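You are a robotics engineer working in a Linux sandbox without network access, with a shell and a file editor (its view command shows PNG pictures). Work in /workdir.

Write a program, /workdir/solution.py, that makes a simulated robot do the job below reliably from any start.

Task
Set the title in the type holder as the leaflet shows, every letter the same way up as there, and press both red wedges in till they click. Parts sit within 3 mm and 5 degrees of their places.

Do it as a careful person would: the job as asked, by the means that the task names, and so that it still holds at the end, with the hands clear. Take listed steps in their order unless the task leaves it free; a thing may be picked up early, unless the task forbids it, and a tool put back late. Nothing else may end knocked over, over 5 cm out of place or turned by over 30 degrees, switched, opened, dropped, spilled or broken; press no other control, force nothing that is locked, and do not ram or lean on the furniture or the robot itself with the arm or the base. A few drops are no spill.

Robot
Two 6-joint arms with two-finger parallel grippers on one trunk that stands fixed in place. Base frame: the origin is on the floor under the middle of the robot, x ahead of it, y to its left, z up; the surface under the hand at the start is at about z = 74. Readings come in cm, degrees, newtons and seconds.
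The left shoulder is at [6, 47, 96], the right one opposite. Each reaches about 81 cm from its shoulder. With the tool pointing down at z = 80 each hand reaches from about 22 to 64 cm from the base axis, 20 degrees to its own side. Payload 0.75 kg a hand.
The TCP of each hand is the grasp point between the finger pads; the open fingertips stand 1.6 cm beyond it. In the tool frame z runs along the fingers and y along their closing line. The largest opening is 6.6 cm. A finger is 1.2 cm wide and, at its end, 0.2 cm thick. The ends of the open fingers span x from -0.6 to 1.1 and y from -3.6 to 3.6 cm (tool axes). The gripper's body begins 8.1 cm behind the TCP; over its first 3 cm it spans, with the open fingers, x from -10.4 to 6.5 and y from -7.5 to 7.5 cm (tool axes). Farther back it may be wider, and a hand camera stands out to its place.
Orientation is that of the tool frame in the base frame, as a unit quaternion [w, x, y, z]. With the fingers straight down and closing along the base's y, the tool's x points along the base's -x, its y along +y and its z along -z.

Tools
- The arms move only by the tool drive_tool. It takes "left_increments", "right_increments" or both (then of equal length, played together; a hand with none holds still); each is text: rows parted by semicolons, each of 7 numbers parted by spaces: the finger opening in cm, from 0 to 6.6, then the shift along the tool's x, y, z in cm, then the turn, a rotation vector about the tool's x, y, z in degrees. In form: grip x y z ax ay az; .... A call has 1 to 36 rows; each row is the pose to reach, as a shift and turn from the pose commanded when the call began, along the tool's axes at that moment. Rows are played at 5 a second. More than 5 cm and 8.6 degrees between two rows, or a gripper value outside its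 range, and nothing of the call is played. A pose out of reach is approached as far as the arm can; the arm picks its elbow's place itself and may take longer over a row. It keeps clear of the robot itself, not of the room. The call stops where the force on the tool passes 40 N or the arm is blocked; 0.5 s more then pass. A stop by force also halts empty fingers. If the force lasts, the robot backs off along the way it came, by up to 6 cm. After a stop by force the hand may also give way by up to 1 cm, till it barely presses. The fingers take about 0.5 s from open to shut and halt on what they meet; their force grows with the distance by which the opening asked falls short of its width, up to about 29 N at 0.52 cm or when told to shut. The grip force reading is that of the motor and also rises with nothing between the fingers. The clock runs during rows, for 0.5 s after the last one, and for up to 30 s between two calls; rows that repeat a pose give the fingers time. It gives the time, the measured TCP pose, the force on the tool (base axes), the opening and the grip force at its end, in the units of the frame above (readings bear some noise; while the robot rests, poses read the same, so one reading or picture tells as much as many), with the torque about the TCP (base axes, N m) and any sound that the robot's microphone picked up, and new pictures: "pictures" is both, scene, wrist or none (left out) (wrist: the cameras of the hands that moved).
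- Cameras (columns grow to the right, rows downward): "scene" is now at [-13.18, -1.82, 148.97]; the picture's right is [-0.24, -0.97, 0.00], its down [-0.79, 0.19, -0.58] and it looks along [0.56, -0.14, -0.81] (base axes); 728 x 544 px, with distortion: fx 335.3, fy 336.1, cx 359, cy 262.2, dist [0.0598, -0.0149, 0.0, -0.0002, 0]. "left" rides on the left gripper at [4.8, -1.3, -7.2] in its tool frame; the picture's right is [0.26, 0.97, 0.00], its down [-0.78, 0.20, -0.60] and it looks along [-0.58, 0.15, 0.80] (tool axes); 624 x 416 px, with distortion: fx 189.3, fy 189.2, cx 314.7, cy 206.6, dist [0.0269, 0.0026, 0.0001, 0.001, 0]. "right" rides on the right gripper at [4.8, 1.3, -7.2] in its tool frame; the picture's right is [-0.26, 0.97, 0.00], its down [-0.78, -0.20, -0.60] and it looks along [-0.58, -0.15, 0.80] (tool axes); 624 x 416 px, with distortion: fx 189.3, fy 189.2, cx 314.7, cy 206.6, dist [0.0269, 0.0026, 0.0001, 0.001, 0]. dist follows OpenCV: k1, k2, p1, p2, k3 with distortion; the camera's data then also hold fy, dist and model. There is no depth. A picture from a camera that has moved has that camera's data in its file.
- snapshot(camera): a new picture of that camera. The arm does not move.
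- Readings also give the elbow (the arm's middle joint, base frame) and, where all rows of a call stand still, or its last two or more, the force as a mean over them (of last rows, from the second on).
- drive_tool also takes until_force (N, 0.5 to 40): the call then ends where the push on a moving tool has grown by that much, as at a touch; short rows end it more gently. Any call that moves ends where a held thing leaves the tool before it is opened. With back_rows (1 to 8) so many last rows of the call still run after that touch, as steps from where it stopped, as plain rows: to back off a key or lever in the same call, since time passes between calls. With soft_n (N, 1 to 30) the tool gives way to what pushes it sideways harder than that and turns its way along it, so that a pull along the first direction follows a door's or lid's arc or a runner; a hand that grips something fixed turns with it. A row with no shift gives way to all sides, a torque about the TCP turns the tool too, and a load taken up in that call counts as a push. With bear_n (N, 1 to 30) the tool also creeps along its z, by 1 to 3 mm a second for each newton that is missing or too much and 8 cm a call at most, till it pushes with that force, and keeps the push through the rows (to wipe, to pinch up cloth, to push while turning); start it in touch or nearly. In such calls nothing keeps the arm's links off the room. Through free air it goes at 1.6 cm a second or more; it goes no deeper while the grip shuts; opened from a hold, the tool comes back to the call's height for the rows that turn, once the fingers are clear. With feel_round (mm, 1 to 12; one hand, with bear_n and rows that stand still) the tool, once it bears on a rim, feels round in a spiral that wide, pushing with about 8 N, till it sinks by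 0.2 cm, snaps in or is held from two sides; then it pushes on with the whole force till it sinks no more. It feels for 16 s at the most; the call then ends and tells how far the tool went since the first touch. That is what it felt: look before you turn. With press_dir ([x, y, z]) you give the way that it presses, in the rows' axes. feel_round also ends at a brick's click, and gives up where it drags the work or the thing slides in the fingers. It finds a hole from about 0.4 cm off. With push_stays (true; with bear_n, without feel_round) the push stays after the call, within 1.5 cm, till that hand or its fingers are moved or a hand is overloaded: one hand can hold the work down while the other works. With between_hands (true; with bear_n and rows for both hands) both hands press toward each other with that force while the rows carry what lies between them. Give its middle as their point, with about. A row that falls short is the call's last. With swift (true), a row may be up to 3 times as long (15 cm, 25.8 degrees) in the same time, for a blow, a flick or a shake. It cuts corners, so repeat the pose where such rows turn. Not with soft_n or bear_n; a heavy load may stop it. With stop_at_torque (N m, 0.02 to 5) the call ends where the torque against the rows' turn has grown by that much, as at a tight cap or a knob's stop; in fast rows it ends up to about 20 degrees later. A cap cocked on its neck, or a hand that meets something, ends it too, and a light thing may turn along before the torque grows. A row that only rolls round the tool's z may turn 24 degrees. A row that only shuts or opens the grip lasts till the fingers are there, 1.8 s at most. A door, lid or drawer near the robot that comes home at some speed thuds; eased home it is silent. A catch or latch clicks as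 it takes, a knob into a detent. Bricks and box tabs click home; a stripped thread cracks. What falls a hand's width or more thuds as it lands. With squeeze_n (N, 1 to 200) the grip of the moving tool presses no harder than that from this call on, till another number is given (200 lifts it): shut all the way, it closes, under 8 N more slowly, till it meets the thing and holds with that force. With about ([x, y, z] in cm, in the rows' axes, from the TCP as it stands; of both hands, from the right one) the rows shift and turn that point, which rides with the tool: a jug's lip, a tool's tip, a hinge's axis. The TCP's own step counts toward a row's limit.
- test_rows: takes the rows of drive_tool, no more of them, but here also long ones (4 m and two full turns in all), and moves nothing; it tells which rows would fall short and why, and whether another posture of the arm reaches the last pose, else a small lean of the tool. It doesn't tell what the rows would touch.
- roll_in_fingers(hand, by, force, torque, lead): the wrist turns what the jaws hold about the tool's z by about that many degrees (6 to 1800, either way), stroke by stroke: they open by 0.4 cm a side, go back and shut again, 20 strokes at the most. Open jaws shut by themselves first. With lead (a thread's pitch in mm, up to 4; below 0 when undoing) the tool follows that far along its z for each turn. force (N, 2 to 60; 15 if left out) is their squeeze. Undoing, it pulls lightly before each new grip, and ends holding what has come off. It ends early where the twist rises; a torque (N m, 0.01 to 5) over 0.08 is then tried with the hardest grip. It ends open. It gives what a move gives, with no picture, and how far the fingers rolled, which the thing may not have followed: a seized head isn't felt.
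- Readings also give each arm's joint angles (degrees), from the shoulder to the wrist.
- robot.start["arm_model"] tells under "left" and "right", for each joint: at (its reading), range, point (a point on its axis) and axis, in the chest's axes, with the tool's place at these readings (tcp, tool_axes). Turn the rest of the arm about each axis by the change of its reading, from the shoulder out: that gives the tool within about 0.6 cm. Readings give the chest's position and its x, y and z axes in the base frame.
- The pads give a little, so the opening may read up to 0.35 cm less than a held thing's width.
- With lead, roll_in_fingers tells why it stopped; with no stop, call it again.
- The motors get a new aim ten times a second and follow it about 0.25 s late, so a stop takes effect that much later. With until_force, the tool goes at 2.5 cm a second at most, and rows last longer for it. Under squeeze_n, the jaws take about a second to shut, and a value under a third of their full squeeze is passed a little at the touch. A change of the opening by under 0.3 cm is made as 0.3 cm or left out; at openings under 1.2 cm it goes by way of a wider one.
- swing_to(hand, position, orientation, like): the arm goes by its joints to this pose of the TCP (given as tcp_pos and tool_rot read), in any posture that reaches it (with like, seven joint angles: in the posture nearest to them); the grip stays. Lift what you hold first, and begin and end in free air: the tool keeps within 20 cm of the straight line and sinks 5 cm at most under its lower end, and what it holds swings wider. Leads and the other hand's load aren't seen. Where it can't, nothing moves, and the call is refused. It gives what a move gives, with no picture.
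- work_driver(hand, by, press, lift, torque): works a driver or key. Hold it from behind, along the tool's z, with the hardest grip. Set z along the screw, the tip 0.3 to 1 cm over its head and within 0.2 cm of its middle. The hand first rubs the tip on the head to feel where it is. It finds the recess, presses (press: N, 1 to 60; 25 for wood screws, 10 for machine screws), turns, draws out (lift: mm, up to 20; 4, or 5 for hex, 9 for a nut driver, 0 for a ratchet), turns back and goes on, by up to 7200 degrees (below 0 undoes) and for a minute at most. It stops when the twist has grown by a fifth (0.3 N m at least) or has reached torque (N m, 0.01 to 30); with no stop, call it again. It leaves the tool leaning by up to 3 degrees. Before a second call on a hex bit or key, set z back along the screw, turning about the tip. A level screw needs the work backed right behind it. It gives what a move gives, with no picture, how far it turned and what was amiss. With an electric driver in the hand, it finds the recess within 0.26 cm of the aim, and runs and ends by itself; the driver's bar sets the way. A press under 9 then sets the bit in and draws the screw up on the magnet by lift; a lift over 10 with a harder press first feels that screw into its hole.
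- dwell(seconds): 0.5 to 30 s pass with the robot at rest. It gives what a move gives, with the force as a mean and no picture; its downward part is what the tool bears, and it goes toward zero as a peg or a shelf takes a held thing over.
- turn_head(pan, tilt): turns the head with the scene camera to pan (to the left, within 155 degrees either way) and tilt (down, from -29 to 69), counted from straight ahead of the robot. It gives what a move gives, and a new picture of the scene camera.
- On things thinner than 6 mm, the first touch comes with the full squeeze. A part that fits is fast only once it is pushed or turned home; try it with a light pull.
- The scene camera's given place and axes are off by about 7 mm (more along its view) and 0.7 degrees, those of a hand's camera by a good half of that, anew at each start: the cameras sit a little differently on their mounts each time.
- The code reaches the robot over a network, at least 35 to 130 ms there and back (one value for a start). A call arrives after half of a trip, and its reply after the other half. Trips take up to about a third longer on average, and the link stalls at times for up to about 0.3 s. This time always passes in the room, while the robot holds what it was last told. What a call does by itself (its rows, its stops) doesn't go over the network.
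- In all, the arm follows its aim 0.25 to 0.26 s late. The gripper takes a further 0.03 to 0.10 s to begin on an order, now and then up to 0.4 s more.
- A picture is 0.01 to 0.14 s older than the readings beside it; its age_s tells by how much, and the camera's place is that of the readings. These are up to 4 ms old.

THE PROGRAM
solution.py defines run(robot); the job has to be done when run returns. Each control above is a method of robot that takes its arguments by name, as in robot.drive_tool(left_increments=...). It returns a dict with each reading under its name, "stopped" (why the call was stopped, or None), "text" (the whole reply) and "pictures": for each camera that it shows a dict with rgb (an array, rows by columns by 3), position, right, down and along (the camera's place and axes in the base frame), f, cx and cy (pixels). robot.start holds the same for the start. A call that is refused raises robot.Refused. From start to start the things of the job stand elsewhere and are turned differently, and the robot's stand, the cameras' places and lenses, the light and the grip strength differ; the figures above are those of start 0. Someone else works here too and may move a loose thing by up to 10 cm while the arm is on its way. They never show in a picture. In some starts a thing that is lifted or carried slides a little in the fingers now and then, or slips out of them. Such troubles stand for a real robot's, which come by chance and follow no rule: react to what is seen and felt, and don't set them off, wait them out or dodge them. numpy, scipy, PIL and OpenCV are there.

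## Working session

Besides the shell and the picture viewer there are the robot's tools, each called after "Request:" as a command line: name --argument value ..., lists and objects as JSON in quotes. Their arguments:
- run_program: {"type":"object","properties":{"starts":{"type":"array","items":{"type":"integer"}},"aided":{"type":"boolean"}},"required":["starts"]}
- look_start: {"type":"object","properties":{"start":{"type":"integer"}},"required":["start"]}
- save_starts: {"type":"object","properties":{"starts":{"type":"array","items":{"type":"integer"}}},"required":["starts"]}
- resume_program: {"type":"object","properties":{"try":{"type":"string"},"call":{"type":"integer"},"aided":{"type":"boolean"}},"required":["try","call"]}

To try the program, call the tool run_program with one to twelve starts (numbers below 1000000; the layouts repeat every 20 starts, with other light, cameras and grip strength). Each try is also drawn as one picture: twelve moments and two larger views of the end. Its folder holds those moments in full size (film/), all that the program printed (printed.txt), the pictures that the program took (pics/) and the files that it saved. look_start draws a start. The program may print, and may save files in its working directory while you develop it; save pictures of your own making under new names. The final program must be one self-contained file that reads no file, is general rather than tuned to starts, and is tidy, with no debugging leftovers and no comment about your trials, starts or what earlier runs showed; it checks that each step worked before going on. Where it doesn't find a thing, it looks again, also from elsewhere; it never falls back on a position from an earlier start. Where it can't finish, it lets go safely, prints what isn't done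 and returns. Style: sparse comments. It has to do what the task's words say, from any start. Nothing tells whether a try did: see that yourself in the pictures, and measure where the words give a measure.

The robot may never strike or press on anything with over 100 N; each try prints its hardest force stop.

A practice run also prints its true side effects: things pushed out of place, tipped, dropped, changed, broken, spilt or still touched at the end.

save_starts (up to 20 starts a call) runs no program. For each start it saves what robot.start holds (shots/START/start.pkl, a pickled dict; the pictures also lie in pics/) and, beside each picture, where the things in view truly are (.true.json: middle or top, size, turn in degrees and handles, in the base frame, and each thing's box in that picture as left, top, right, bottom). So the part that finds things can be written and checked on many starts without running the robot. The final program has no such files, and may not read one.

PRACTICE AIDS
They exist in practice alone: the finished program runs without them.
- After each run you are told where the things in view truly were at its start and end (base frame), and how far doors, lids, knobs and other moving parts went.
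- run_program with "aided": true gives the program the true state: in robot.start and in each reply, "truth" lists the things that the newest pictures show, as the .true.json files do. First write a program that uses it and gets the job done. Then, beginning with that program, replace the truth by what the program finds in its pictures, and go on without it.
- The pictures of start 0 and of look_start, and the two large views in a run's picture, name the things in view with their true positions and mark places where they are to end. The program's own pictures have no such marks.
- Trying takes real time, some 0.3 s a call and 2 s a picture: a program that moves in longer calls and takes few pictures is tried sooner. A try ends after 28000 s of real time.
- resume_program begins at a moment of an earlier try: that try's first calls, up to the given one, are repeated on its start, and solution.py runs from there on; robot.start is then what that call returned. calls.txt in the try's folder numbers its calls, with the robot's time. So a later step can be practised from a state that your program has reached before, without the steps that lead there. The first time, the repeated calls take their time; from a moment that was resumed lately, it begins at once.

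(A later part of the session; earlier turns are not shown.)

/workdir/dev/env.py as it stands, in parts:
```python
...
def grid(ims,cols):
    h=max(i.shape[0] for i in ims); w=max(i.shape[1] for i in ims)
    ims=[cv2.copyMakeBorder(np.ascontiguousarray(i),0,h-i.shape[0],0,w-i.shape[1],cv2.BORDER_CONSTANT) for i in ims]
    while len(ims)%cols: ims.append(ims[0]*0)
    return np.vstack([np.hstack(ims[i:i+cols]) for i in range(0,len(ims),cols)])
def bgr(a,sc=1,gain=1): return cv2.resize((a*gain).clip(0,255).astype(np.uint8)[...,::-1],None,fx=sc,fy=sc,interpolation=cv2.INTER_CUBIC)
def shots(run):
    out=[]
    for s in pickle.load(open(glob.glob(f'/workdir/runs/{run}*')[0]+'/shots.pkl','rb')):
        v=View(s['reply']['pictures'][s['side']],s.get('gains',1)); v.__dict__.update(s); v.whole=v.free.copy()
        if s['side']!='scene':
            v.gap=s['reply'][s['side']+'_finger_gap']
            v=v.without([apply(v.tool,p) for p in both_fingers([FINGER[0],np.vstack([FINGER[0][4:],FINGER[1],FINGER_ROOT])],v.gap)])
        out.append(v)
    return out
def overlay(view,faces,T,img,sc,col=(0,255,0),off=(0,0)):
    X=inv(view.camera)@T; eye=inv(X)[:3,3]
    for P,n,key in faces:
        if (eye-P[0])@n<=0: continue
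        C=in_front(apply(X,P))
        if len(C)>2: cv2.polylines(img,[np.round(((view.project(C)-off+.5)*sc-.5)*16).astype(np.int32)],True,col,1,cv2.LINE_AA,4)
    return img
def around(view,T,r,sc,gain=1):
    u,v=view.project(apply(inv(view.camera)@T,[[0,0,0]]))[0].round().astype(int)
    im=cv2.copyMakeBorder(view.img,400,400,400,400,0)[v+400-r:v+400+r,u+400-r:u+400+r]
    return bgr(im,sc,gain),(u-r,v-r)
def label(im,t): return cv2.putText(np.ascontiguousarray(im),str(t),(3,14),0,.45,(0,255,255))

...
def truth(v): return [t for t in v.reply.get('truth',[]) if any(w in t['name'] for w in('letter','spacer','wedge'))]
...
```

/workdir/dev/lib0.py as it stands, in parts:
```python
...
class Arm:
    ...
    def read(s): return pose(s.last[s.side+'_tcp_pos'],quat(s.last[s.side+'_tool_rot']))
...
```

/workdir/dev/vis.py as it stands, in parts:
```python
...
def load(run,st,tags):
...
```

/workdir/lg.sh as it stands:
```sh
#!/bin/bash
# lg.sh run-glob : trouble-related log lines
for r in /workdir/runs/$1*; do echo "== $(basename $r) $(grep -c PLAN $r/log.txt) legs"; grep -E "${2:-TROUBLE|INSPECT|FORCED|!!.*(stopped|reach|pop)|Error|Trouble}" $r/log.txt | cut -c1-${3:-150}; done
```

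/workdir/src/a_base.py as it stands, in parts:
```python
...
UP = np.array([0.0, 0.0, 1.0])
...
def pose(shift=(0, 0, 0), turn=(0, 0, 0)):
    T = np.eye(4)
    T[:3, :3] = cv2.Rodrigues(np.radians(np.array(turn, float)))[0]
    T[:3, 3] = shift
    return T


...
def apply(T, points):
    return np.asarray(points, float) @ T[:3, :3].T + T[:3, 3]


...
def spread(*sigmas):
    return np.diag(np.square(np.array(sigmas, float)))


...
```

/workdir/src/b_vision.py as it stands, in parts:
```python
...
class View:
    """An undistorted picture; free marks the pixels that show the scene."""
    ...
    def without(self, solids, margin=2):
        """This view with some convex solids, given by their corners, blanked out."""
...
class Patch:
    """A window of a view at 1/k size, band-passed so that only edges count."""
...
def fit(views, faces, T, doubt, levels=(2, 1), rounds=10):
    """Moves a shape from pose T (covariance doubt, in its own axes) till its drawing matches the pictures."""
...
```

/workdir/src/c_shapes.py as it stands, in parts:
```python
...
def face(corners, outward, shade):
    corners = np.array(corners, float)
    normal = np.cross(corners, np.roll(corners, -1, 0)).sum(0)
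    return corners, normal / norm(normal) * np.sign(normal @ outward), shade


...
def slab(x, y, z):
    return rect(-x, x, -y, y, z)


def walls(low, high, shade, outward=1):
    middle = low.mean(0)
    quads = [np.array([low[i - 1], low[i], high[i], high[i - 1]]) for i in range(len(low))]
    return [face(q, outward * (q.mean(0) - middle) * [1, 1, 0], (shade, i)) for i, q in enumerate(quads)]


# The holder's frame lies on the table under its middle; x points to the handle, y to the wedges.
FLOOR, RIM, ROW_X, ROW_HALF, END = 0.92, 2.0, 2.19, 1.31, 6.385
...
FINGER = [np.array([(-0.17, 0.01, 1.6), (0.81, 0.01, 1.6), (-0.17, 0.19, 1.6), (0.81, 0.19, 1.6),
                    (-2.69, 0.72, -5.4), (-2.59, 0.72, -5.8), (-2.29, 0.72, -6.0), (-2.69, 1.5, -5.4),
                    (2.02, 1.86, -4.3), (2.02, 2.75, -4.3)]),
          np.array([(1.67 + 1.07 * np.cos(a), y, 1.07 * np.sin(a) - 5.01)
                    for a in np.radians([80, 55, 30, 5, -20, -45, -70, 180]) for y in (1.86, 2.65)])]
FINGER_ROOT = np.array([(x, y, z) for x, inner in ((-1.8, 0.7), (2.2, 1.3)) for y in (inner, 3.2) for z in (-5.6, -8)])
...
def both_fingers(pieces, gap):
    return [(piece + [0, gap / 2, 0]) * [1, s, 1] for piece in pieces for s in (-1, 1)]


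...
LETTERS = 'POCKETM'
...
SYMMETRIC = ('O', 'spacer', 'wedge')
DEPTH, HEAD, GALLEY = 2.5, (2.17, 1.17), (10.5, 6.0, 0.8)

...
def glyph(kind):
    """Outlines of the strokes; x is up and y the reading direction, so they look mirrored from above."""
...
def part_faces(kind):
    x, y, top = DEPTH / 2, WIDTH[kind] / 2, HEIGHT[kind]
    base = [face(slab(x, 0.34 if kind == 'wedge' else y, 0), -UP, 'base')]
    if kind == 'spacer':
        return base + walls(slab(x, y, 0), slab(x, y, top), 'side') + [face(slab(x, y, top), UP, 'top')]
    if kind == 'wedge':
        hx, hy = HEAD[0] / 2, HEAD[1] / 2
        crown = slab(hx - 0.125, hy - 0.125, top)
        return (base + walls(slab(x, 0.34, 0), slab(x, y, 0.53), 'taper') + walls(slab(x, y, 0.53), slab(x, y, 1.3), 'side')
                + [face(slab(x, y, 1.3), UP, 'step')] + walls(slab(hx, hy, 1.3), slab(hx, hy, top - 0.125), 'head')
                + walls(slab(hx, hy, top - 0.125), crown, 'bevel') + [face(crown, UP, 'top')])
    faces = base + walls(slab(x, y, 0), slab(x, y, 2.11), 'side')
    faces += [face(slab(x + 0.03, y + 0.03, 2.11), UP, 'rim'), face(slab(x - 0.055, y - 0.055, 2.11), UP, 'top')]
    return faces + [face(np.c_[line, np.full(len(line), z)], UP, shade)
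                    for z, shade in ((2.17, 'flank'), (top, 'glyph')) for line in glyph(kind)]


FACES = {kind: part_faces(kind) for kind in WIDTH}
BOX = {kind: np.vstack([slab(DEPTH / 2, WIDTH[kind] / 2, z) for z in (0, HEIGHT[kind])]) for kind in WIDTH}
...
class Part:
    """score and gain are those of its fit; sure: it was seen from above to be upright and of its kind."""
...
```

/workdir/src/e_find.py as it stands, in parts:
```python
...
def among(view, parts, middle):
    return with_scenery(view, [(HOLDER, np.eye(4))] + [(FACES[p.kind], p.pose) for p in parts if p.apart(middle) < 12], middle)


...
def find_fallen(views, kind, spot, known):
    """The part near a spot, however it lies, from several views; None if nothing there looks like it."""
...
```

```bash
cd /workdir && export OMP_NUM_THREADS=1; python3 - <<'E'
exec(open('dev/env.py').read())
S=shots('016_start15')
I=[i for i,v in enumerate(S) if 'wedge' in v.tag or i>100]
print(' '.join('%d%s'%(i,S[i].tag[:2]+('H' if S[i].reply[S[i].side+'_grip_force']>20 else '')) for i in I))
E
grep -n -A45 'PLAN 5.1 wedge(-18.0' runs/016_start15/log.txt | cut -c1-150 | head -34
```

```text
101ci 102ci 103ci 104ci 105pi 106piH 107puH 108pu 109su 110ci 111ci 112ci 113ci 114pi 115piH 116puH 117pu 118pi 119piH 120inH 121in 122pi 123piH 124su 125pi 126piH 127su 128pi 129su 130pi 131su 132pi 133su 134pi 135su 136pi 137su 138pi 139su 140pi 141piH 142puH 143pu 144pi 145piH 146puH 147pu 148pi 149su 150pi 151su 152pi 153su 154pi 155pi 156su 157pi 158su 159pi 160su 161pi 162su 163pi 164su 165pi 166su 167pi 168su 169pi 170su 171pi 172su 173pi 174su 175pi 176su 177pi
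575:PLAN 5.1 wedge(-18.0 1.7 -0.01 -31 q0.88/571!) <wedge ('right', 90, 15)> wedge(-18.0 2.0 0.00 -30 q0.00/0)
576-   mv r t1114 [-17.67   2.24   8.96] err [ 0.06 -0.03 -0.  ] 0.3 F [4.2, 7.4, -0.4] g 3.47
577-   mv r t1116 [-17.67   2.24   6.96] err [-0.08 -0.18 -0.4 ] 0.9 F [-1.0, -1.4, 0.5] g 3.47
578-  seen [wedge(-18.0 1.7 -0.03 -31 q0.88/555!)]
579-   mv r t1118 [-17.7    2.28   5.44] err [-0.03 -0.19  0.07] 0.4 F [0.6, 2.0, 2.0] g 3.47
580-   creep [ 0.03  0.19 -1.67] err [-0.06 -0.11 -0.27] F [-1.7 -4.2  1.4]
581-   creep [ 0.04  0.08 -0.18] err [-0.06 -0.1   0.01] F [-2.3 -5.7  1.1]
582-  gripped 2.09 [-0.08 -0.08 -0.02]
583-   mv r t1124 [-17.78   2.2    8.6 ] err [ 0.07 -0.02  0.14] 0.3 F [0.9, 2.1, -1.7] g 2.09
584-  held [-0.    0.04 -0.02  0.59  0.   -0.04] 0.88
585-   mv r t1125 [-17.75   2.42   8.64] err [ 0.11 -0.16 -0.12] 0.3 F [-3.9, -7.7, 0.4] g 2.09
586-   mv r t1127 [-17.75   2.42   4.84] err [-0.14 -0.3  -0.4 ] 0.9 F [-4.1, -6.8, 0.4] g 2.09
587-  held [-0.    0.05 -0.02  0.66 -0.01  0.04] 0.86
588-   creep [-0.  -0.  -0.8] err [0.08 0.33 0.36] F [0.6 0.1 1.2]
589-  down at [-0.04  0.04  0.57]
590-   mv r t1132 [-17.8    2.42   7.49] err [0.07 0.03 0.18] 0.2 F [0.0, -0.2, -2.2] g 3.5
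591-  seen [wedge(-19.5 -0.3 0.02 -29 q0.67/309!)]
592-PLAN 5.6 wedge(-19.5 -0.3 0.02 -29 q0.67/309!) <wedge ('right', 90, 15)> wedge(-18.0 2.0 0.00 -30 q0.00/0)
593-   mv r t1136 [-19.19   0.32   8.99] err [0.16 0.13 0.08] 0.4 F [3.8, 7.4, -1.9] g 3.5
594-   mv r t1137 [-19.19   0.32   6.99] err [ 0.01 -0.11 -0.08] 0.3 F [1.7, 0.9, 1.3] g 3.5
595-  seen [wedge(-19.6 -0.4 0.01 -29 q0.77/539!)]
596-   mv r t1139 [-19.3    0.16   5.47] err [ 0.02 -0.   -0.19] 0.4 F [0.9, 0.9, 2.2] g 3.5
597-   creep [-0.02  0.   -1.41] err [ 0.01 -0.    0.18] F [0.2 1.1 1.1]
598-   creep [-0.    0.   -0.63] err [-0.08 -0.11 -0.35] F [0.5 1.2 0.6]
599-  gripped 0.0 [-0.08 -0.09 -0.38]
600-TROUBLE not picked
601-   mv r t1152 [-19.52  -4.26  11.  ] err [-0.01  0.2   0.45] 0.9 F [2.1, 4.3, -1.1] g 6.6
602-  seen [wedge(-19.5 -0.8 0.01 -31 q0.78/287!)]
603-PLAN 5.6 wedge(-19.5 -0.8 0.01 -31 q0.78/287!) <wedge ('right', 90, 24)> wedge(-10.0 -0.5 0.00 -120 q0.00/0)
604-   mv r t1160 [-19.11  -0.03   8.85] err [ 0.09 -0.2  -0.23] 0.9 F [-3.9, -8.1, -0.4] g 3.5
605-   mv r t1162 [-19.11  -0.03   6.85] err [-0.11 -0.1  -0.05] 0.1 F [0.9, 1.2, 1.1] g 3.5
606-  seen [wedge(-19.9 -0.3 0.80 -30 q0.82/480!)]
607-   mv r t1164 [-19.47   0.45   6.14] err [-0.21 -0.19 -0.22] 0.3 F [-3.4, -7.7, 1.4] g 3.5
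608-   creep [ 0.21  0.19 -1.38] err [0.15 0.32 0.13] F [1.2 2.4 1.1]
```

```bash
cd /workdir && export OMP_NUM_THREADS=1; python3 - <<'E'
exec(open('dev/env.py').read())
S=shots('016_start15')
ims=[label(around(S[i],pose((5.6,23,2.5)),42,2.3,1.2)[0],i) for i in (122,124,127,128,129)]+[label(around(S[i],pose((-19,0.5,1.5)),42,2.3,1.2)[0],i) for i in (144,147,148,149,150)]
cv2.imwrite('v/a.png',grid(ims,5))
for i in (124,127,147): print([(t['centre'],t['tilt'],t['yaw']) for t in truth(S[i]) if 'wedge' in t['name']])
E
```

```text
[([56.0, 19.2, 76.4], 0, -83.0), ([46.0, -25.0, 76.4], 0, -124.0)]
[([56.4, 17.6, 75.5], 93, 95.0), ([46.0, -25.0, 76.4], 0, -124.0)]
[([56.4, 17.6, 75.5], 93, 95.0), ([30.8, -5.0, 74.7], 93, 60.0)]
```

View /workdir/v/a.png

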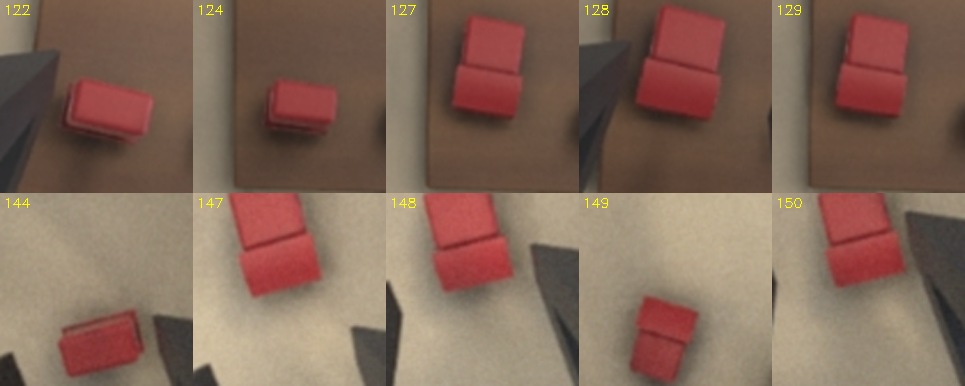

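```bash
cd /workdir && ./lg.sh 016_start14 'PLAN|TROUBLE|INSPECT|FORCED|!!.*(stopped|reach|pop)|Trouble|reloc' 125 | sed 's/ \[[-0-9. ]*\]$//; s/ q0.00\/0//' | awk '/FORCED/{f=1} f' | head -75
```

```text
FORCED carry 0.96
TROUBLE dropped at [ 2.15 -5.1   6.54] insert P
  INSPECT P [ 1.91 -5.07] P(2.1 -5.2 0.77 2 up[ 1.    0.03 -0.  ] q0.46/3967)
PLAN 4.7 P(2.1 -5.2 0.77 2 up[ 1.    0.03 -0.  ] q0.46/3967) <P ('right', 180, 42)> P(-11.0 0.0 0.00 -90)
  relocated [P(2.0 -5.3 0.77 1 up[ 1.    0.03 -0.  ] q0.94/2132)]
  INSPECT P [-11.01   0.17] P(-10.8 0.1 -0.30 92 up[ 0.05  0.   -1.  ] q0.70/1586)
PLAN 3.7 P(-10.8 0.1 -0.30 92 up[ 0.05  0.   -1.  ] q0.70/1586) <P ('left', 0, 35)> P(-11.0 0.0 0.00 -180 up[1. 0. 0.] q0.00/
  relocated [P(-10.9 0.1 -0.26 91 up[ 0.05  0.01 -1.  ] q0.86/1324)]
  INSPECT P [-11.25  -0.17] P(-11.1 -0.1 -0.11 179 up[ 1.   -0.02 -0.  ] q0.55/1144)
PLAN 8.1 P(-11.1 -0.1 -0.11 179 up[ 1.   -0.02 -0.  ] q0.55/1144) <P ('left', -90, 30)> P(-11.0 0.0 0.00 -120 up[1. 0. 0.] q0
  relocated [P(-11.1 -0.1 -0.15 179 up[ 1.   -0.02 -0.  ] q0.75/831)]
  INSPECT P [-11.02  -0.25] P(-11.0 -0.1 -0.11 -120 up[ 1.   -0.03 -0.02] q0.58/1362)
PLAN 4.9 P(-11.0 -0.1 -0.11 -120 up[ 1.   -0.03 -0.02] q0.58/1362) <P ('left', 180, 35)> P(-16.0 0.0 0.00 60)
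  relocated [P(-10.9 -0.1 -0.10 -121 up[ 1.   -0.02 -0.01] q0.38/773)]
TROUBLE not picked
  INSPECT P [-11.02  -0.17] P(-11.1 -0.3 -0.12 -122 up[-1.   -0.    0.02] q0.42/1267)
PLAN 8.7 P(-11.1 -0.3 -0.12 -122 up[-1.   -0.    0.02] q0.42/1267) <P ('left', 180, 30)> P(-11.0 0.0 0.00 -90 up[-1.  0.  0.]
  relocated [P(-11.0 -0.3 -0.11 -121 up[-1.    0.    0.03] q0.54/754)]
  INSPECT P [-11.15   0.02] P(-11.1 0.2 -0.13 -88 up[ 1.   -0.01  0.02] q0.62/1307)
PLAN 4.1 P(-11.1 0.2 -0.13 -88 up[ 1.   -0.01  0.02] q0.62/1307) <P ('left', 180, 35)> P(-16.0 0.0 0.00 60)
  relocated [P(-11.1 0.2 -0.14 -90 up[ 1.   -0.01  0.02] q0.30/745)]
TROUBLE not picked
  INSPECT P [-11.07   0.12] P(-11.1 0.1 -0.09 -89 up[1.   0.01 0.02] q0.61/1588)
PLAN 4.2 P(-11.1 0.1 -0.09 -89 up[1.   0.01 0.02] q0.61/1588) <P ('left', 180, 35)> P(-16.0 0.0 0.00 60)
  relocated [P(-11.1 0.2 -0.11 -90 up[1.   0.01 0.02] q0.29/744)]
TROUBLE not picked
  INSPECT P [-11.13   0.08] P(-11.1 0.1 -0.12 -88 up[1.   0.02 0.02] q0.64/1624)
PLAN 4.1 P(-11.1 0.1 -0.12 -88 up[1.   0.02 0.02] q0.64/1624) <P ('left', 180, 35)> P(-16.0 0.0 0.00 60)
  relocated [P(-11.1 0.2 -0.13 -90 up[1.   0.02 0.02] q0.29/812)]
TROUBLE not picked
  INSPECT P [-11.06   0.05] P(-11.1 0.2 -0.08 -89 up[1.   0.01 0.03] q0.63/1510)
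PLAN 4.0 P(-11.1 0.2 -0.08 -89 up[1.   0.01 0.03] q0.63/1510) <P ('left', 180, 35)> P(-16.0 0.0 0.00 60)
  relocated [P(-11.1 0.2 -0.09 -91 up[1.   0.01 0.03] q0.38/857)]
TROUBLE not picked
  INSPECT P [-11.24   0.02] P(-11.1 0.1 -0.08 -89 up[1.   0.01 0.02] q0.64/1549)
PLAN 4.1 P(-11.1 0.1 -0.08 -89 up[1.   0.01 0.02] q0.64/1549) <P ('left', 180, 35)> P(-16.0 0.0 0.00 60)
  relocated [P(-11.1 0.2 -0.09 -90 up[1.   0.02 0.02] q0.33/760)]
TROUBLE not picked
  INSPECT P [-11.19   0.06] P(-11.1 0.2 -0.11 -88 up[1.   0.   0.02] q0.61/1463)
PLAN 4.2 P(-11.1 0.2 -0.11 -88 up[1.   0.   0.02] q0.61/1463) <P ('left', 180, 35)> P(-16.0 0.0 0.00 60)
  relocated [P(-11.1 0.2 -0.12 -90 up[1.   0.01 0.02] q0.36/872)]
TROUBLE not picked
  INSPECT P [-11.17   0.02] P(-11.1 0.2 -0.12 92 up[-1.   -0.01 -0.01] q0.56/1376)
PLAN 4.5 P(-11.1 0.2 -0.12 92 up[-1.   -0.01 -0.01] q0.56/1376) <P ('left', 0, 35)> P(-11.0 0.0 0.00 0)
  relocated [P(-11.1 0.2 -0.12 90 up[-1.   -0.02 -0.01] q0.46/807)]
PLAN 6.2 P(-11.0 -0.2 0.00 -179 q0.20/1061!) <P ('right', 90, 30)> P(-12.0 -5.0 0.00 -150)
PLAN 1.2 P(-12.0 -4.9 -0.04 -150 q0.82/2434!) <P ('right', -90, 30)> P(2.2 -5.1 0.92 0)
FORCED carry 0.90
TROUBLE dropped at [ 0.9  -4.71  6.24] insert P
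  INSPECT P [ 1.93 -3.37] P(2.2 -3.7 0.78 90 up[ 0.01  0.83 -0.56] q0.82/5089)
PLAN 11.1 P(2.2 -3.7 0.78 90 up[ 0.01  0.83 -0.56] q0.82/5089) <P ('right', -90, -48)> P(-12.0 -5.0 0.00 60 up[0. 1. 0.] q0.0
  relocated [P(2.3 -3.6 0.75 91 up[ 0.01  0.82 -0.57] q0.88/3384)]
  INSPECT P [-12.12  -5.17] P(-12.1 -5.1 -0.26 -120 up[-0.   -1.   -0.02] q0.68/1653)
PLAN 6.7 P(-12.1 -5.1 -0.26 -120 up[-0.   -1.   -0.02] q0.68/1653) <P ('right', 90, 24)> P(-16.0 0.0 0.00 -120 up[ 0. -1.  0.
  relocated [P(-12.1 -5.1 -0.28 -121 up[-0.01 -1.   -0.02] q0.71/1194)]
  INSPECT P [-16.1    0.23] P(-16.1 0.3 -0.23 -119 up[ 0. -1.  0.] q0.68/1601)
PLAN 4.1 P(-16.1 0.3 -0.23 -119 up[ 0. -1.  0.] q0.68/1601) <P ('right', 90, 35)> P(-11.0 0.0 0.00 -90)
  relocated [P(-16.1 0.3 -0.29 -121 up[ 0.   -1.    0.01] q0.85/1555)]
PLAN 0.9 P(-11.3 0.1 0.03 -91 q0.80/1729!) <P ('right', -90, 30)> P(2.2 -5.1 0.92 0)
PLAN 2.2 O(0.5 -20.4 0.82 101 q0.88/2041!) <O ('right', -90, 15)> O(2.2 -3.1 0.92 0)
FORCED carry 1.00
TROUBLE dropped at [ 2.01 -3.05  6.02] insert O
  INSPECT O [ 2.11 -3.12] O(2.3 -3.3 0.74 -177 up[ 1.   -0.04 -0.04] q0.57/4312)
PLAN 10.3 O(2.3 -3.3 0.74 -177 up[ 1.   -0.04 -0.04] q0.57/4312) <O ('right', 90, 24)> O(-11.0 -0.0 0.00 -120 up[1. 0. 0.] q0
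  relocated [O(2.2 -3.3 0.71 -178 up[ 1.   -0.05 -0.04] q0.75/2063)]
FORCED lift
TROUBLE dropped at [ 2.22 -3.18  7.02] pick O
  INSPECT O [ 2.2  -3.03] O(2.3 -3.2 0.80 -177 up[ 1.   -0.05 -0.03] q0.57/4575)
PLAN 10.2 O(2.3 -3.2 0.80 -177 up[ 1.   -0.05 -0.03] q0.57/4575) <O ('right', 90, 24)> O(-11.0 -0.0 0.00 -120 up[1. 0. 0.] q0
  relocated [O(2.2 -3.2 0.78 -178 up[ 1.   -0.05 -0.03] q0.75/2009)]
  INSPECT O [-11.16   0.06] O(-11.1 0.0 -0.33 59 up[-1.    0.01  0.05] q0.60/2239)
PLAN 3.6 O(-5.7 23.3 0.70 8 q0.87/1701!) <O ('left', 90, 30)> O(-12.0 7.0 0.00 0)
PLAN 0.5 O(-11.7 6.7 -0.05 0 q0.80/2399!) <O ('right', -90, 30)> O(2.2 -3.1 0.92 0)
PLAN 3.9 C(4.7 -13.7 0.83 96 q0.72/1229!) <C ('right', 90, 24)> C(-12.0 -7.0 0.00 90)
PLAN 0.9 C(-12.0 -7.2 0.05 90 q0.87/2586!) <C ('right', -90, 30)> C(2.2 -1.0 0.92 0)
```

```bash
cd /workdir && export OMP_NUM_THREADS=1; python3 - <<'E'
exec(open('dev/env.py').read())
S=shots('016_start14')
I=[i for i,v in enumerate(S) if v.tag=='circle P']
ims=[label(around(S[i],pose((-11.1,0.1,.9)),28,3.4,1.3)[0],i) for i in I[20:24]+[I[23]+1]+I[8:12]+[I[11]+1]]
cv2.imwrite('v/a.png',grid(ims,5))
for i in I[20:24]: print(S[i].camera[:3,3],S[i].side)
E
./lg.sh 016_start14 'PLAN|TROUBLE|INSPECT|FORCED|!!.*(stopped|reach|pop)|Trouble|reloc' 125 | sed 's/ \[[-0-9. ]*\]$//; s/ q0.00\/0//' | tail -22
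```

```text
[-4.41  0.73 15.92] left
[-11.2    9.58  14.28] left
[-20.68   0.11  14.31] left
[-8.64 -3.33 17.24] left
  INSPECT wedge [4.08 5.71] wedge(3.8 5.7 1.59 58 up[-0.54  0.82 -0.2 ] q0.54/4146)
PLAN 15.3 wedge(3.8 5.7 1.59 58 up[-0.54  0.82 -0.2 ] q0.54/4146) <wedge ('left', -90, -30)> wedge(-11.0 -7.0 0.00 30 up[0. 1
  relocated [wedge(3.8 5.7 1.64 58 up[-0.53  0.82 -0.19] q0.68/2715)]
TROUBLE not picked
  INSPECT wedge [3.71 5.96] wedge(3.8 5.7 1.61 58 up[-0.53  0.82 -0.2 ] q0.54/3961)
PLAN 16.3 wedge(3.8 5.7 1.61 58 up[-0.53  0.82 -0.2 ] q0.54/3961) <wedge ('left', -90, -48)> wedge(-11.0 -7.0 0.00 60 up[0. 1
  relocated [wedge(3.8 5.6 1.63 57 up[-0.53  0.83 -0.19] q0.59/2259)]
TROUBLE not picked
  INSPECT wedge [3.52 6.01] wedge(3.7 5.7 1.68 -122 up[ 0.56 -0.81 -0.15] q0.58/4270)
PLAN 13.9 wedge(3.7 5.7 1.68 -122 up[ 0.56 -0.81 -0.15] q0.58/4270) <wedge ('left', 90, -30)> wedge(-11.0 -7.0 0.00 -150 up[ 
  relocated [wedge(3.7 5.6 1.71 -123 up[ 0.56 -0.82 -0.14] q0.65/2887)]
TROUBLE not picked
  INSPECT wedge [3.48 6.03] wedge(3.7 5.7 1.65 59 up[-0.56  0.81 -0.16] q0.56/4131)
PLAN 17.1 wedge(3.7 5.7 1.65 59 up[-0.56  0.81 -0.16] q0.56/4131) <wedge ('left', -90, -30)> wedge(-11.0 -7.0 0.00 30 up[0. 1
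  relocated [wedge(3.7 5.6 1.66 58 up[-0.56  0.82 -0.15] q0.67/2716)]
TROUBLE not picked
  INSPECT wedge [4.15 5.5 ] wedge(4.0 5.0 1.25 34 up[-0.56  0.73 -0.38] q0.50/2510)
PLAN inf wedge(4.0 5.0 1.25 34 up[-0.56  0.73 -0.38] q0.50/2510) <wedge ('right', -90, 42)> wedge(-11.0 -7.0 0.00 -180 q0.00/
   !! 1988.6 [] None ['right hand out of reach, approached as far as the arm can: row 18 (row 18: joint 2 at its end (1 is at
   !! 1990.5 [] None ['right hand out of reach, approached as far as the arm can: row 6 (row 6: joint 2 at its end (1 is at t
    raise Trouble('the %s arm was stopped on its way' % arm.side)
<run_path>.Trouble: the right arm was stopped on its way
```

View /workdir/v/a.png

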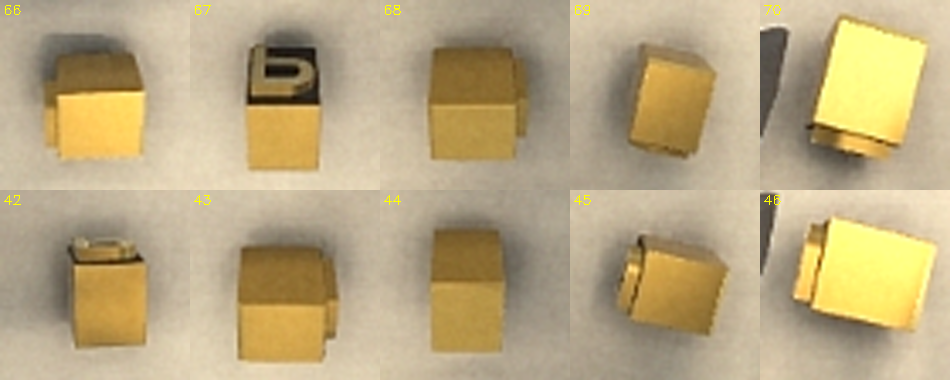

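```bash
cd /workdir && export OMP_NUM_THREADS=1; python3 - <<'E'
s=open('src/c_shapes.py').read()
a=s.index("    faces = base + walls(slab(x, y, 0), slab(x, y, 2.11), 'side')"); b=s.index("FACES = {")
s=s[:a]+'''    strokes = [[np.c_[line, np.full(len(line), z)] for z in (SHOULDER, top)] for line in glyph(kind)]
    faces = [face(slab(x + RIMO, y + RIMO, SHOULDER), UP, 'rim'), face(slab(x - RIMI, y - RIMI, SHOULDER), UP, 'top')]
    faces += [wall for low, high in strokes for wall in walls(low, high, 'flank', shaded=False)]
    return faces + base + walls(slab(x, y, 0), slab(x, y, SHOULDER), 'side') + [face(high, UP, 'glyph') for _, high in strokes]


SHOULDER, RIMO, RIMI = 2.05, 0.03, 0.055
'''+s[b:]
a=s.index("def walls("); b=s.index("# The holder's frame")
s=s[:a]+'''def walls(low, high, shade, outward=1, shaded=True):
    """The faces between two outlines."""
    turning = np.sign(np.cross(low, np.roll(low, -1, 0)).sum(0)[2])
    return [face([low[i - 1], low[i], high[i], high[i - 1]], outward * turning * np.cross(low[i] - low[i - 1], UP),
                 (shade, i * shaded)) for i in range(len(low))]


'''+s[b:]
open('src/c_shapes.py','w').write(s)
E
cat > dev/sh3.py <<'E'
exec(open('dev/env.py').read())
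C=[]
for run,step in(('016_start14',3),('016_start15',2),('014_start6',1)):
    S=shots(run); n=0
    for i,v in enumerate(S):
        if v.tag[:7]=='circle ' and v.tag[7:] in LETTERS and S[i-1].tag!=v.tag and all(w.tag==v.tag for w in S[i:i+4]):
            n+=1
            if n%step or len(C)>13: continue
            known=[Part(k,T) for k,T in v.known]; p=find_fallen(S[i:i+4],v.tag[7:],v.spot,known)
            if p: C.append((p,[among(w,known,p.middle) for w in S[i:i+4]]))
print(len(C),[c[0] for c in C][:3])
def ev(**k):
    globals().update(k); R=[]
    for p,V in C:
        F=part_faces(p.kind); T=p.pose
        # per view pose freedom, as the views' cameras differ a little
        R.append(np.mean([fit([w],F,T,spread(.15,.15,.15,1,1,1),(1,),8)[2:] for w in V],0))
    print(k,np.mean(R,0).round(3))
for h in(1.95,2.0,2.05,2.11): ev(SHOULDER=h)
SHOULDER=2.02
for a,b in((0,0),(0,.05),(.03,.055)): ev(RIMO=a,RIMI=b)
pickle.dump([(p.kind,p.pose) for p,V in C],open('/tmp/c.pkl','wb'))
ims=[]
for p,V in C[:10:2]:
  for w in V[1:3]:
    T=fit([w],part_faces(p.kind),p.pose,spread(.15,.15,.15,1,1,1),(1,),8).pose; P,drawn,rest,use,en=Patch.last
    ims+=[bgr(np.hstack([P.raw,128+4*P.edges,128+4*rest]),2)]
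cv2.imwrite('v/a.png',grid(ims,3))
E
time python3 dev/sh3.py
```

```text
bash:  4791 Killed                     python3 dev/sh3.py

real	2m45.933s
user	0m57.329s
sys	0m13.907s
```

View /workdir/v/a.png

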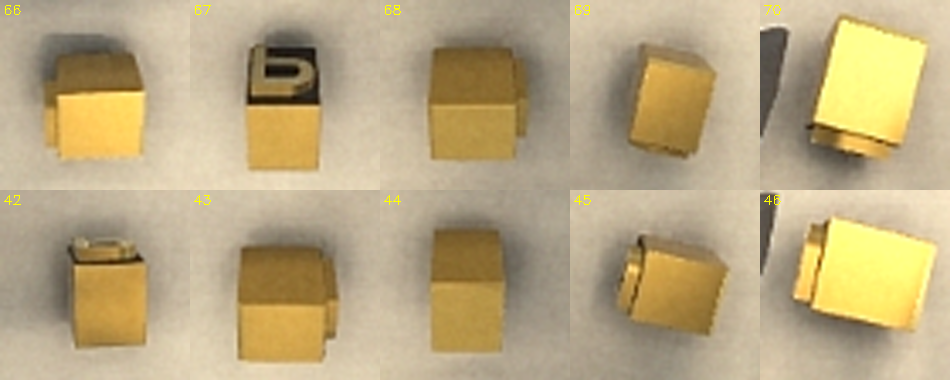

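```bash
cd /workdir && free -m | head -2; du -sh runs; df -h /workdir | tail -1; python3 - <<'E'
s=open('dev/env.py').read()
a=s.index("def shots(run):"); b=s.index("def overlay(")
s=s[:a]+'''class Lazy:
    def __init__(s,raw): s.raw=raw; s.tags=[r['tag'] for r in raw]; s.c={}
    def __len__(s): return len(s.raw)
    def __getitem__(self,i):
        if isinstance(i,slice): return [self[j] for j in range(len(self))[i][:8]]
        if i in self.c: return self.c[i]
        s=self.raw[i]; v=View(s['reply']['pictures'][s['side']],s.get('gains',1)); v.__dict__.update(s); v.whole=v.free.copy()
        if s['side']!='scene':
            v.gap=s['reply'][s['side']+'_finger_gap']
            v=v.without([apply(v.tool,p) for p in both_fingers([FINGER[0],np.vstack([FINGER[0][4:],FINGER[1],FINGER_ROOT])],v.gap)])
        self.c[i]=v
        if len(self.c)>12: del self.c[next(iter(self.c))]
        return v
def shots(run): return Lazy(pickle.load(open(glob.glob(f'/workdir/runs/{run}*')[0]+'/shots.pkl','rb')))
def inspections(S):
    T=S.tags; i=0
    while i<len(T):
        if T[i][:7]=='circle ':
            j=i
            while j<len(T) and T[j]==T[i] and np.all(S.raw[j]['spot']==S.raw[i]['spot']): j+=1
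            yield T[i][7:],i,j; i=j
        else: i+=1
'''+s[b:]
open('dev/env.py','w').write(s)
s=open('dev/sh3.py').read()
a=s.index("    for i,v in enumerate(S):"); b=s.index("print(len(C)")
s=s[:a]+'''    for kind,i,j in list(inspections(S))[::step]:
        if kind in LETTERS and len(C)<13:
            v=S[i]; known=[Part(k,T) for k,T in v.known]; p=find_fallen(S[i:j],kind,v.spot,known)
            if p: C.append((p,[among(w,known,p.middle) for w in S[i:j]]))
'''+s[b:]
open('dev/sh3.py','w').write(s)
E
export OMP_NUM_THREADS=1; time python3 dev/sh3.py
```

```text
               total        used        free      shared  buff/cache   available
Mem:            3984         280        3792          13          69        3703
2.5G	runs
/dev/vda        252G  4.0G   78G   5% /
13 [P(2.1 -5.3 0.82 1 up[1.   0.01 0.01] q0.47/4181), P(-11.0 -0.1 -0.11 -119 up[ 1.   -0.02  0.02] q0.64/1646), P(-11.1 0.2 -0.09 -89 up[1.   0.01 0.01] q0.72/2065)]
{'SHOULDER': 1.95} [  0.71 782.35]
{'SHOULDER': 2.0} [  0.72 817.37]
{'SHOULDER': 2.05} [  0.72 813.08]
{'SHOULDER': 2.11} [  0.7  766.82]
{'RIMO': 0, 'RIMI': 0} [  0.72 822.18]
{'RIMO': 0, 'RIMI': 0.05} [  0.72 824.92]
{'RIMO': 0.03, 'RIMI': 0.055} [  0.72 816.85]
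real	2m9.388s
user	1m43.640s
sys	0m1.452s
```

View /workdir/v/a.png

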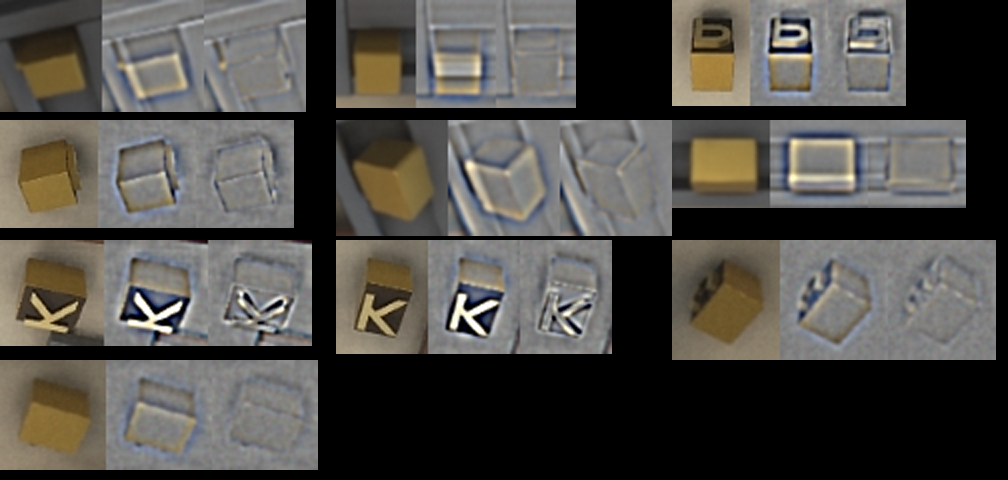

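```bash
cd /workdir && export OMP_NUM_THREADS=1; python3 - <<'E'
s=open('src/c_shapes.py').read()
s=s.replace("SHOULDER, RIMO, RIMI = 2.05, 0.03, 0.055\n","").replace("slab(x + RIMO, y + RIMO, SHOULDER)","slab(x, y, SHOULDER)").replace("slab(x - RIMI, y - RIMI, SHOULDER)","slab(x - 0.05, y - 0.05, SHOULDER)")
s=s.replace("DEPTH, HEAD, GALLEY = 2.5, (2.17, 1.17), (10.5, 6.0, 0.8)","DEPTH, SHOULDER, HEAD, GALLEY = 2.5, 2.02, (2.17, 1.17), (10.5, 6.0, 0.8)")
open('src/c_shapes.py','w').write(s)
exec(open('dev/env.py').read())
S=shots('016_start14')
L=[(i,j) for k,i,j in inspections(S) if k=='wedge']; print(L)
ims=[label(around(S[n],pose((3.8,5.7,2.5)),45,2.1,1.3)[0],n) for i,j in (L[-5],L[-1]) for n in range(i,j+1) if n<len(S)]
cv2.imwrite('v/a.png',grid(ims,5))
E
grep -A12 'PLAN 15.3 wedge' runs/016_start14/log.txt | cut -c1-130; grep -A12 'PLAN 13.9 wedge' runs/016_start14/log.txt | grep -E 'creep|grip' | cut -c1-130
```

```text
[(233, 237), (239, 243), (245, 249), (251, 255), (257, 261)]
PLAN 15.3 wedge(3.8 5.7 1.59 58 up[-0.54  0.82 -0.2 ] q0.54/4146) <wedge ('left', -90, -30)> wedge(-11.0 -7.0 0.00 30 up[0. 1. 0.]
   mv l t1796 [5.71 7.3  8.83] err [-0.02  0.08  0.26] 0.3 F [-3.0, 1.7, 1.8] g 3.5
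   mv l t1798 [5.71 7.3  6.83] err [-0.16  0.05 -0.32] 0.6 F [-6.8, 5.4, 1.2] g 3.5
  relocated [wedge(3.8 5.7 1.64 58 up[-0.53  0.82 -0.19] q0.68/2715)]
   mv l t1800 [5.02 6.78 5.64] err [-0.12 -0.15 -0.23] 0.4 F [9.3, -5.5, -1.5] g 3.5
   creep [-0.03  0.03 -0.06] err [ 0.02 -0.03  0.08] F [ 8.9 -6.6 -2. ]
   creep [-0.16 -0.09 -0.45] err [ 0.04 -0.    0.42] F [ 1.7 -1.5 -1. ]
  gripped 0.0 [0.11 0.03 0.43]
TROUBLE not picked
   mv l t1812 [ 3.78  9.69 11.  ] err [-0.06  0.19  0.14] 0.4 F [-2.1, 2.4, -1.7] g 6.6
  seen [spacer(-5.0 17.3 0.81 100 q0.71/945!)]
   mv l t1821 [ 2.64 11.59  6.4 ] err [ 0.18 -0.09 -0.36] 0.5 F [0.5, 0.1, 0.7] g 6.6
   mv l t1824 [-0.02 10.3   6.4 ] err [0.11 0.05 0.09] 0.2 F [6.1, -5.8, -1.5] g 6.6
   creep [-0.02 -0.09 -0.07] err [-0.03  0.02  0.01] F [ 0.5 -0.4  1.6]
   creep [-0.11 -0.14 -0.38] err [-0.07 -0.01 -0.03] F [-1.8  0.1  2.3]
  gripped 2.36 [ 0.    0.04 -0.05]
```

View /workdir/v/a.png

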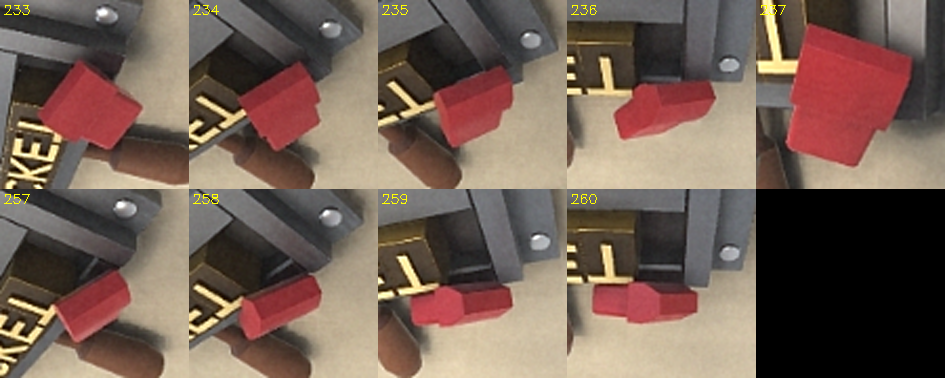

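```bash
cd /workdir && ls && wc -l src/*.py
```

```text
__pycache__
build.sh
dev
drops.sh
lg.sh
pics
runs
shots
solution.py
src
src_v1
src_v2
start0
v
  151 src/a_base.py
  229 src/b_vision.py
  167 src/c_shapes.py
  309 src/d_arm.py
  212 src/e_find.py
   59 src/f_table.py
  623 src/g_job.py
   15 src/z_run.py
 1765 total
```

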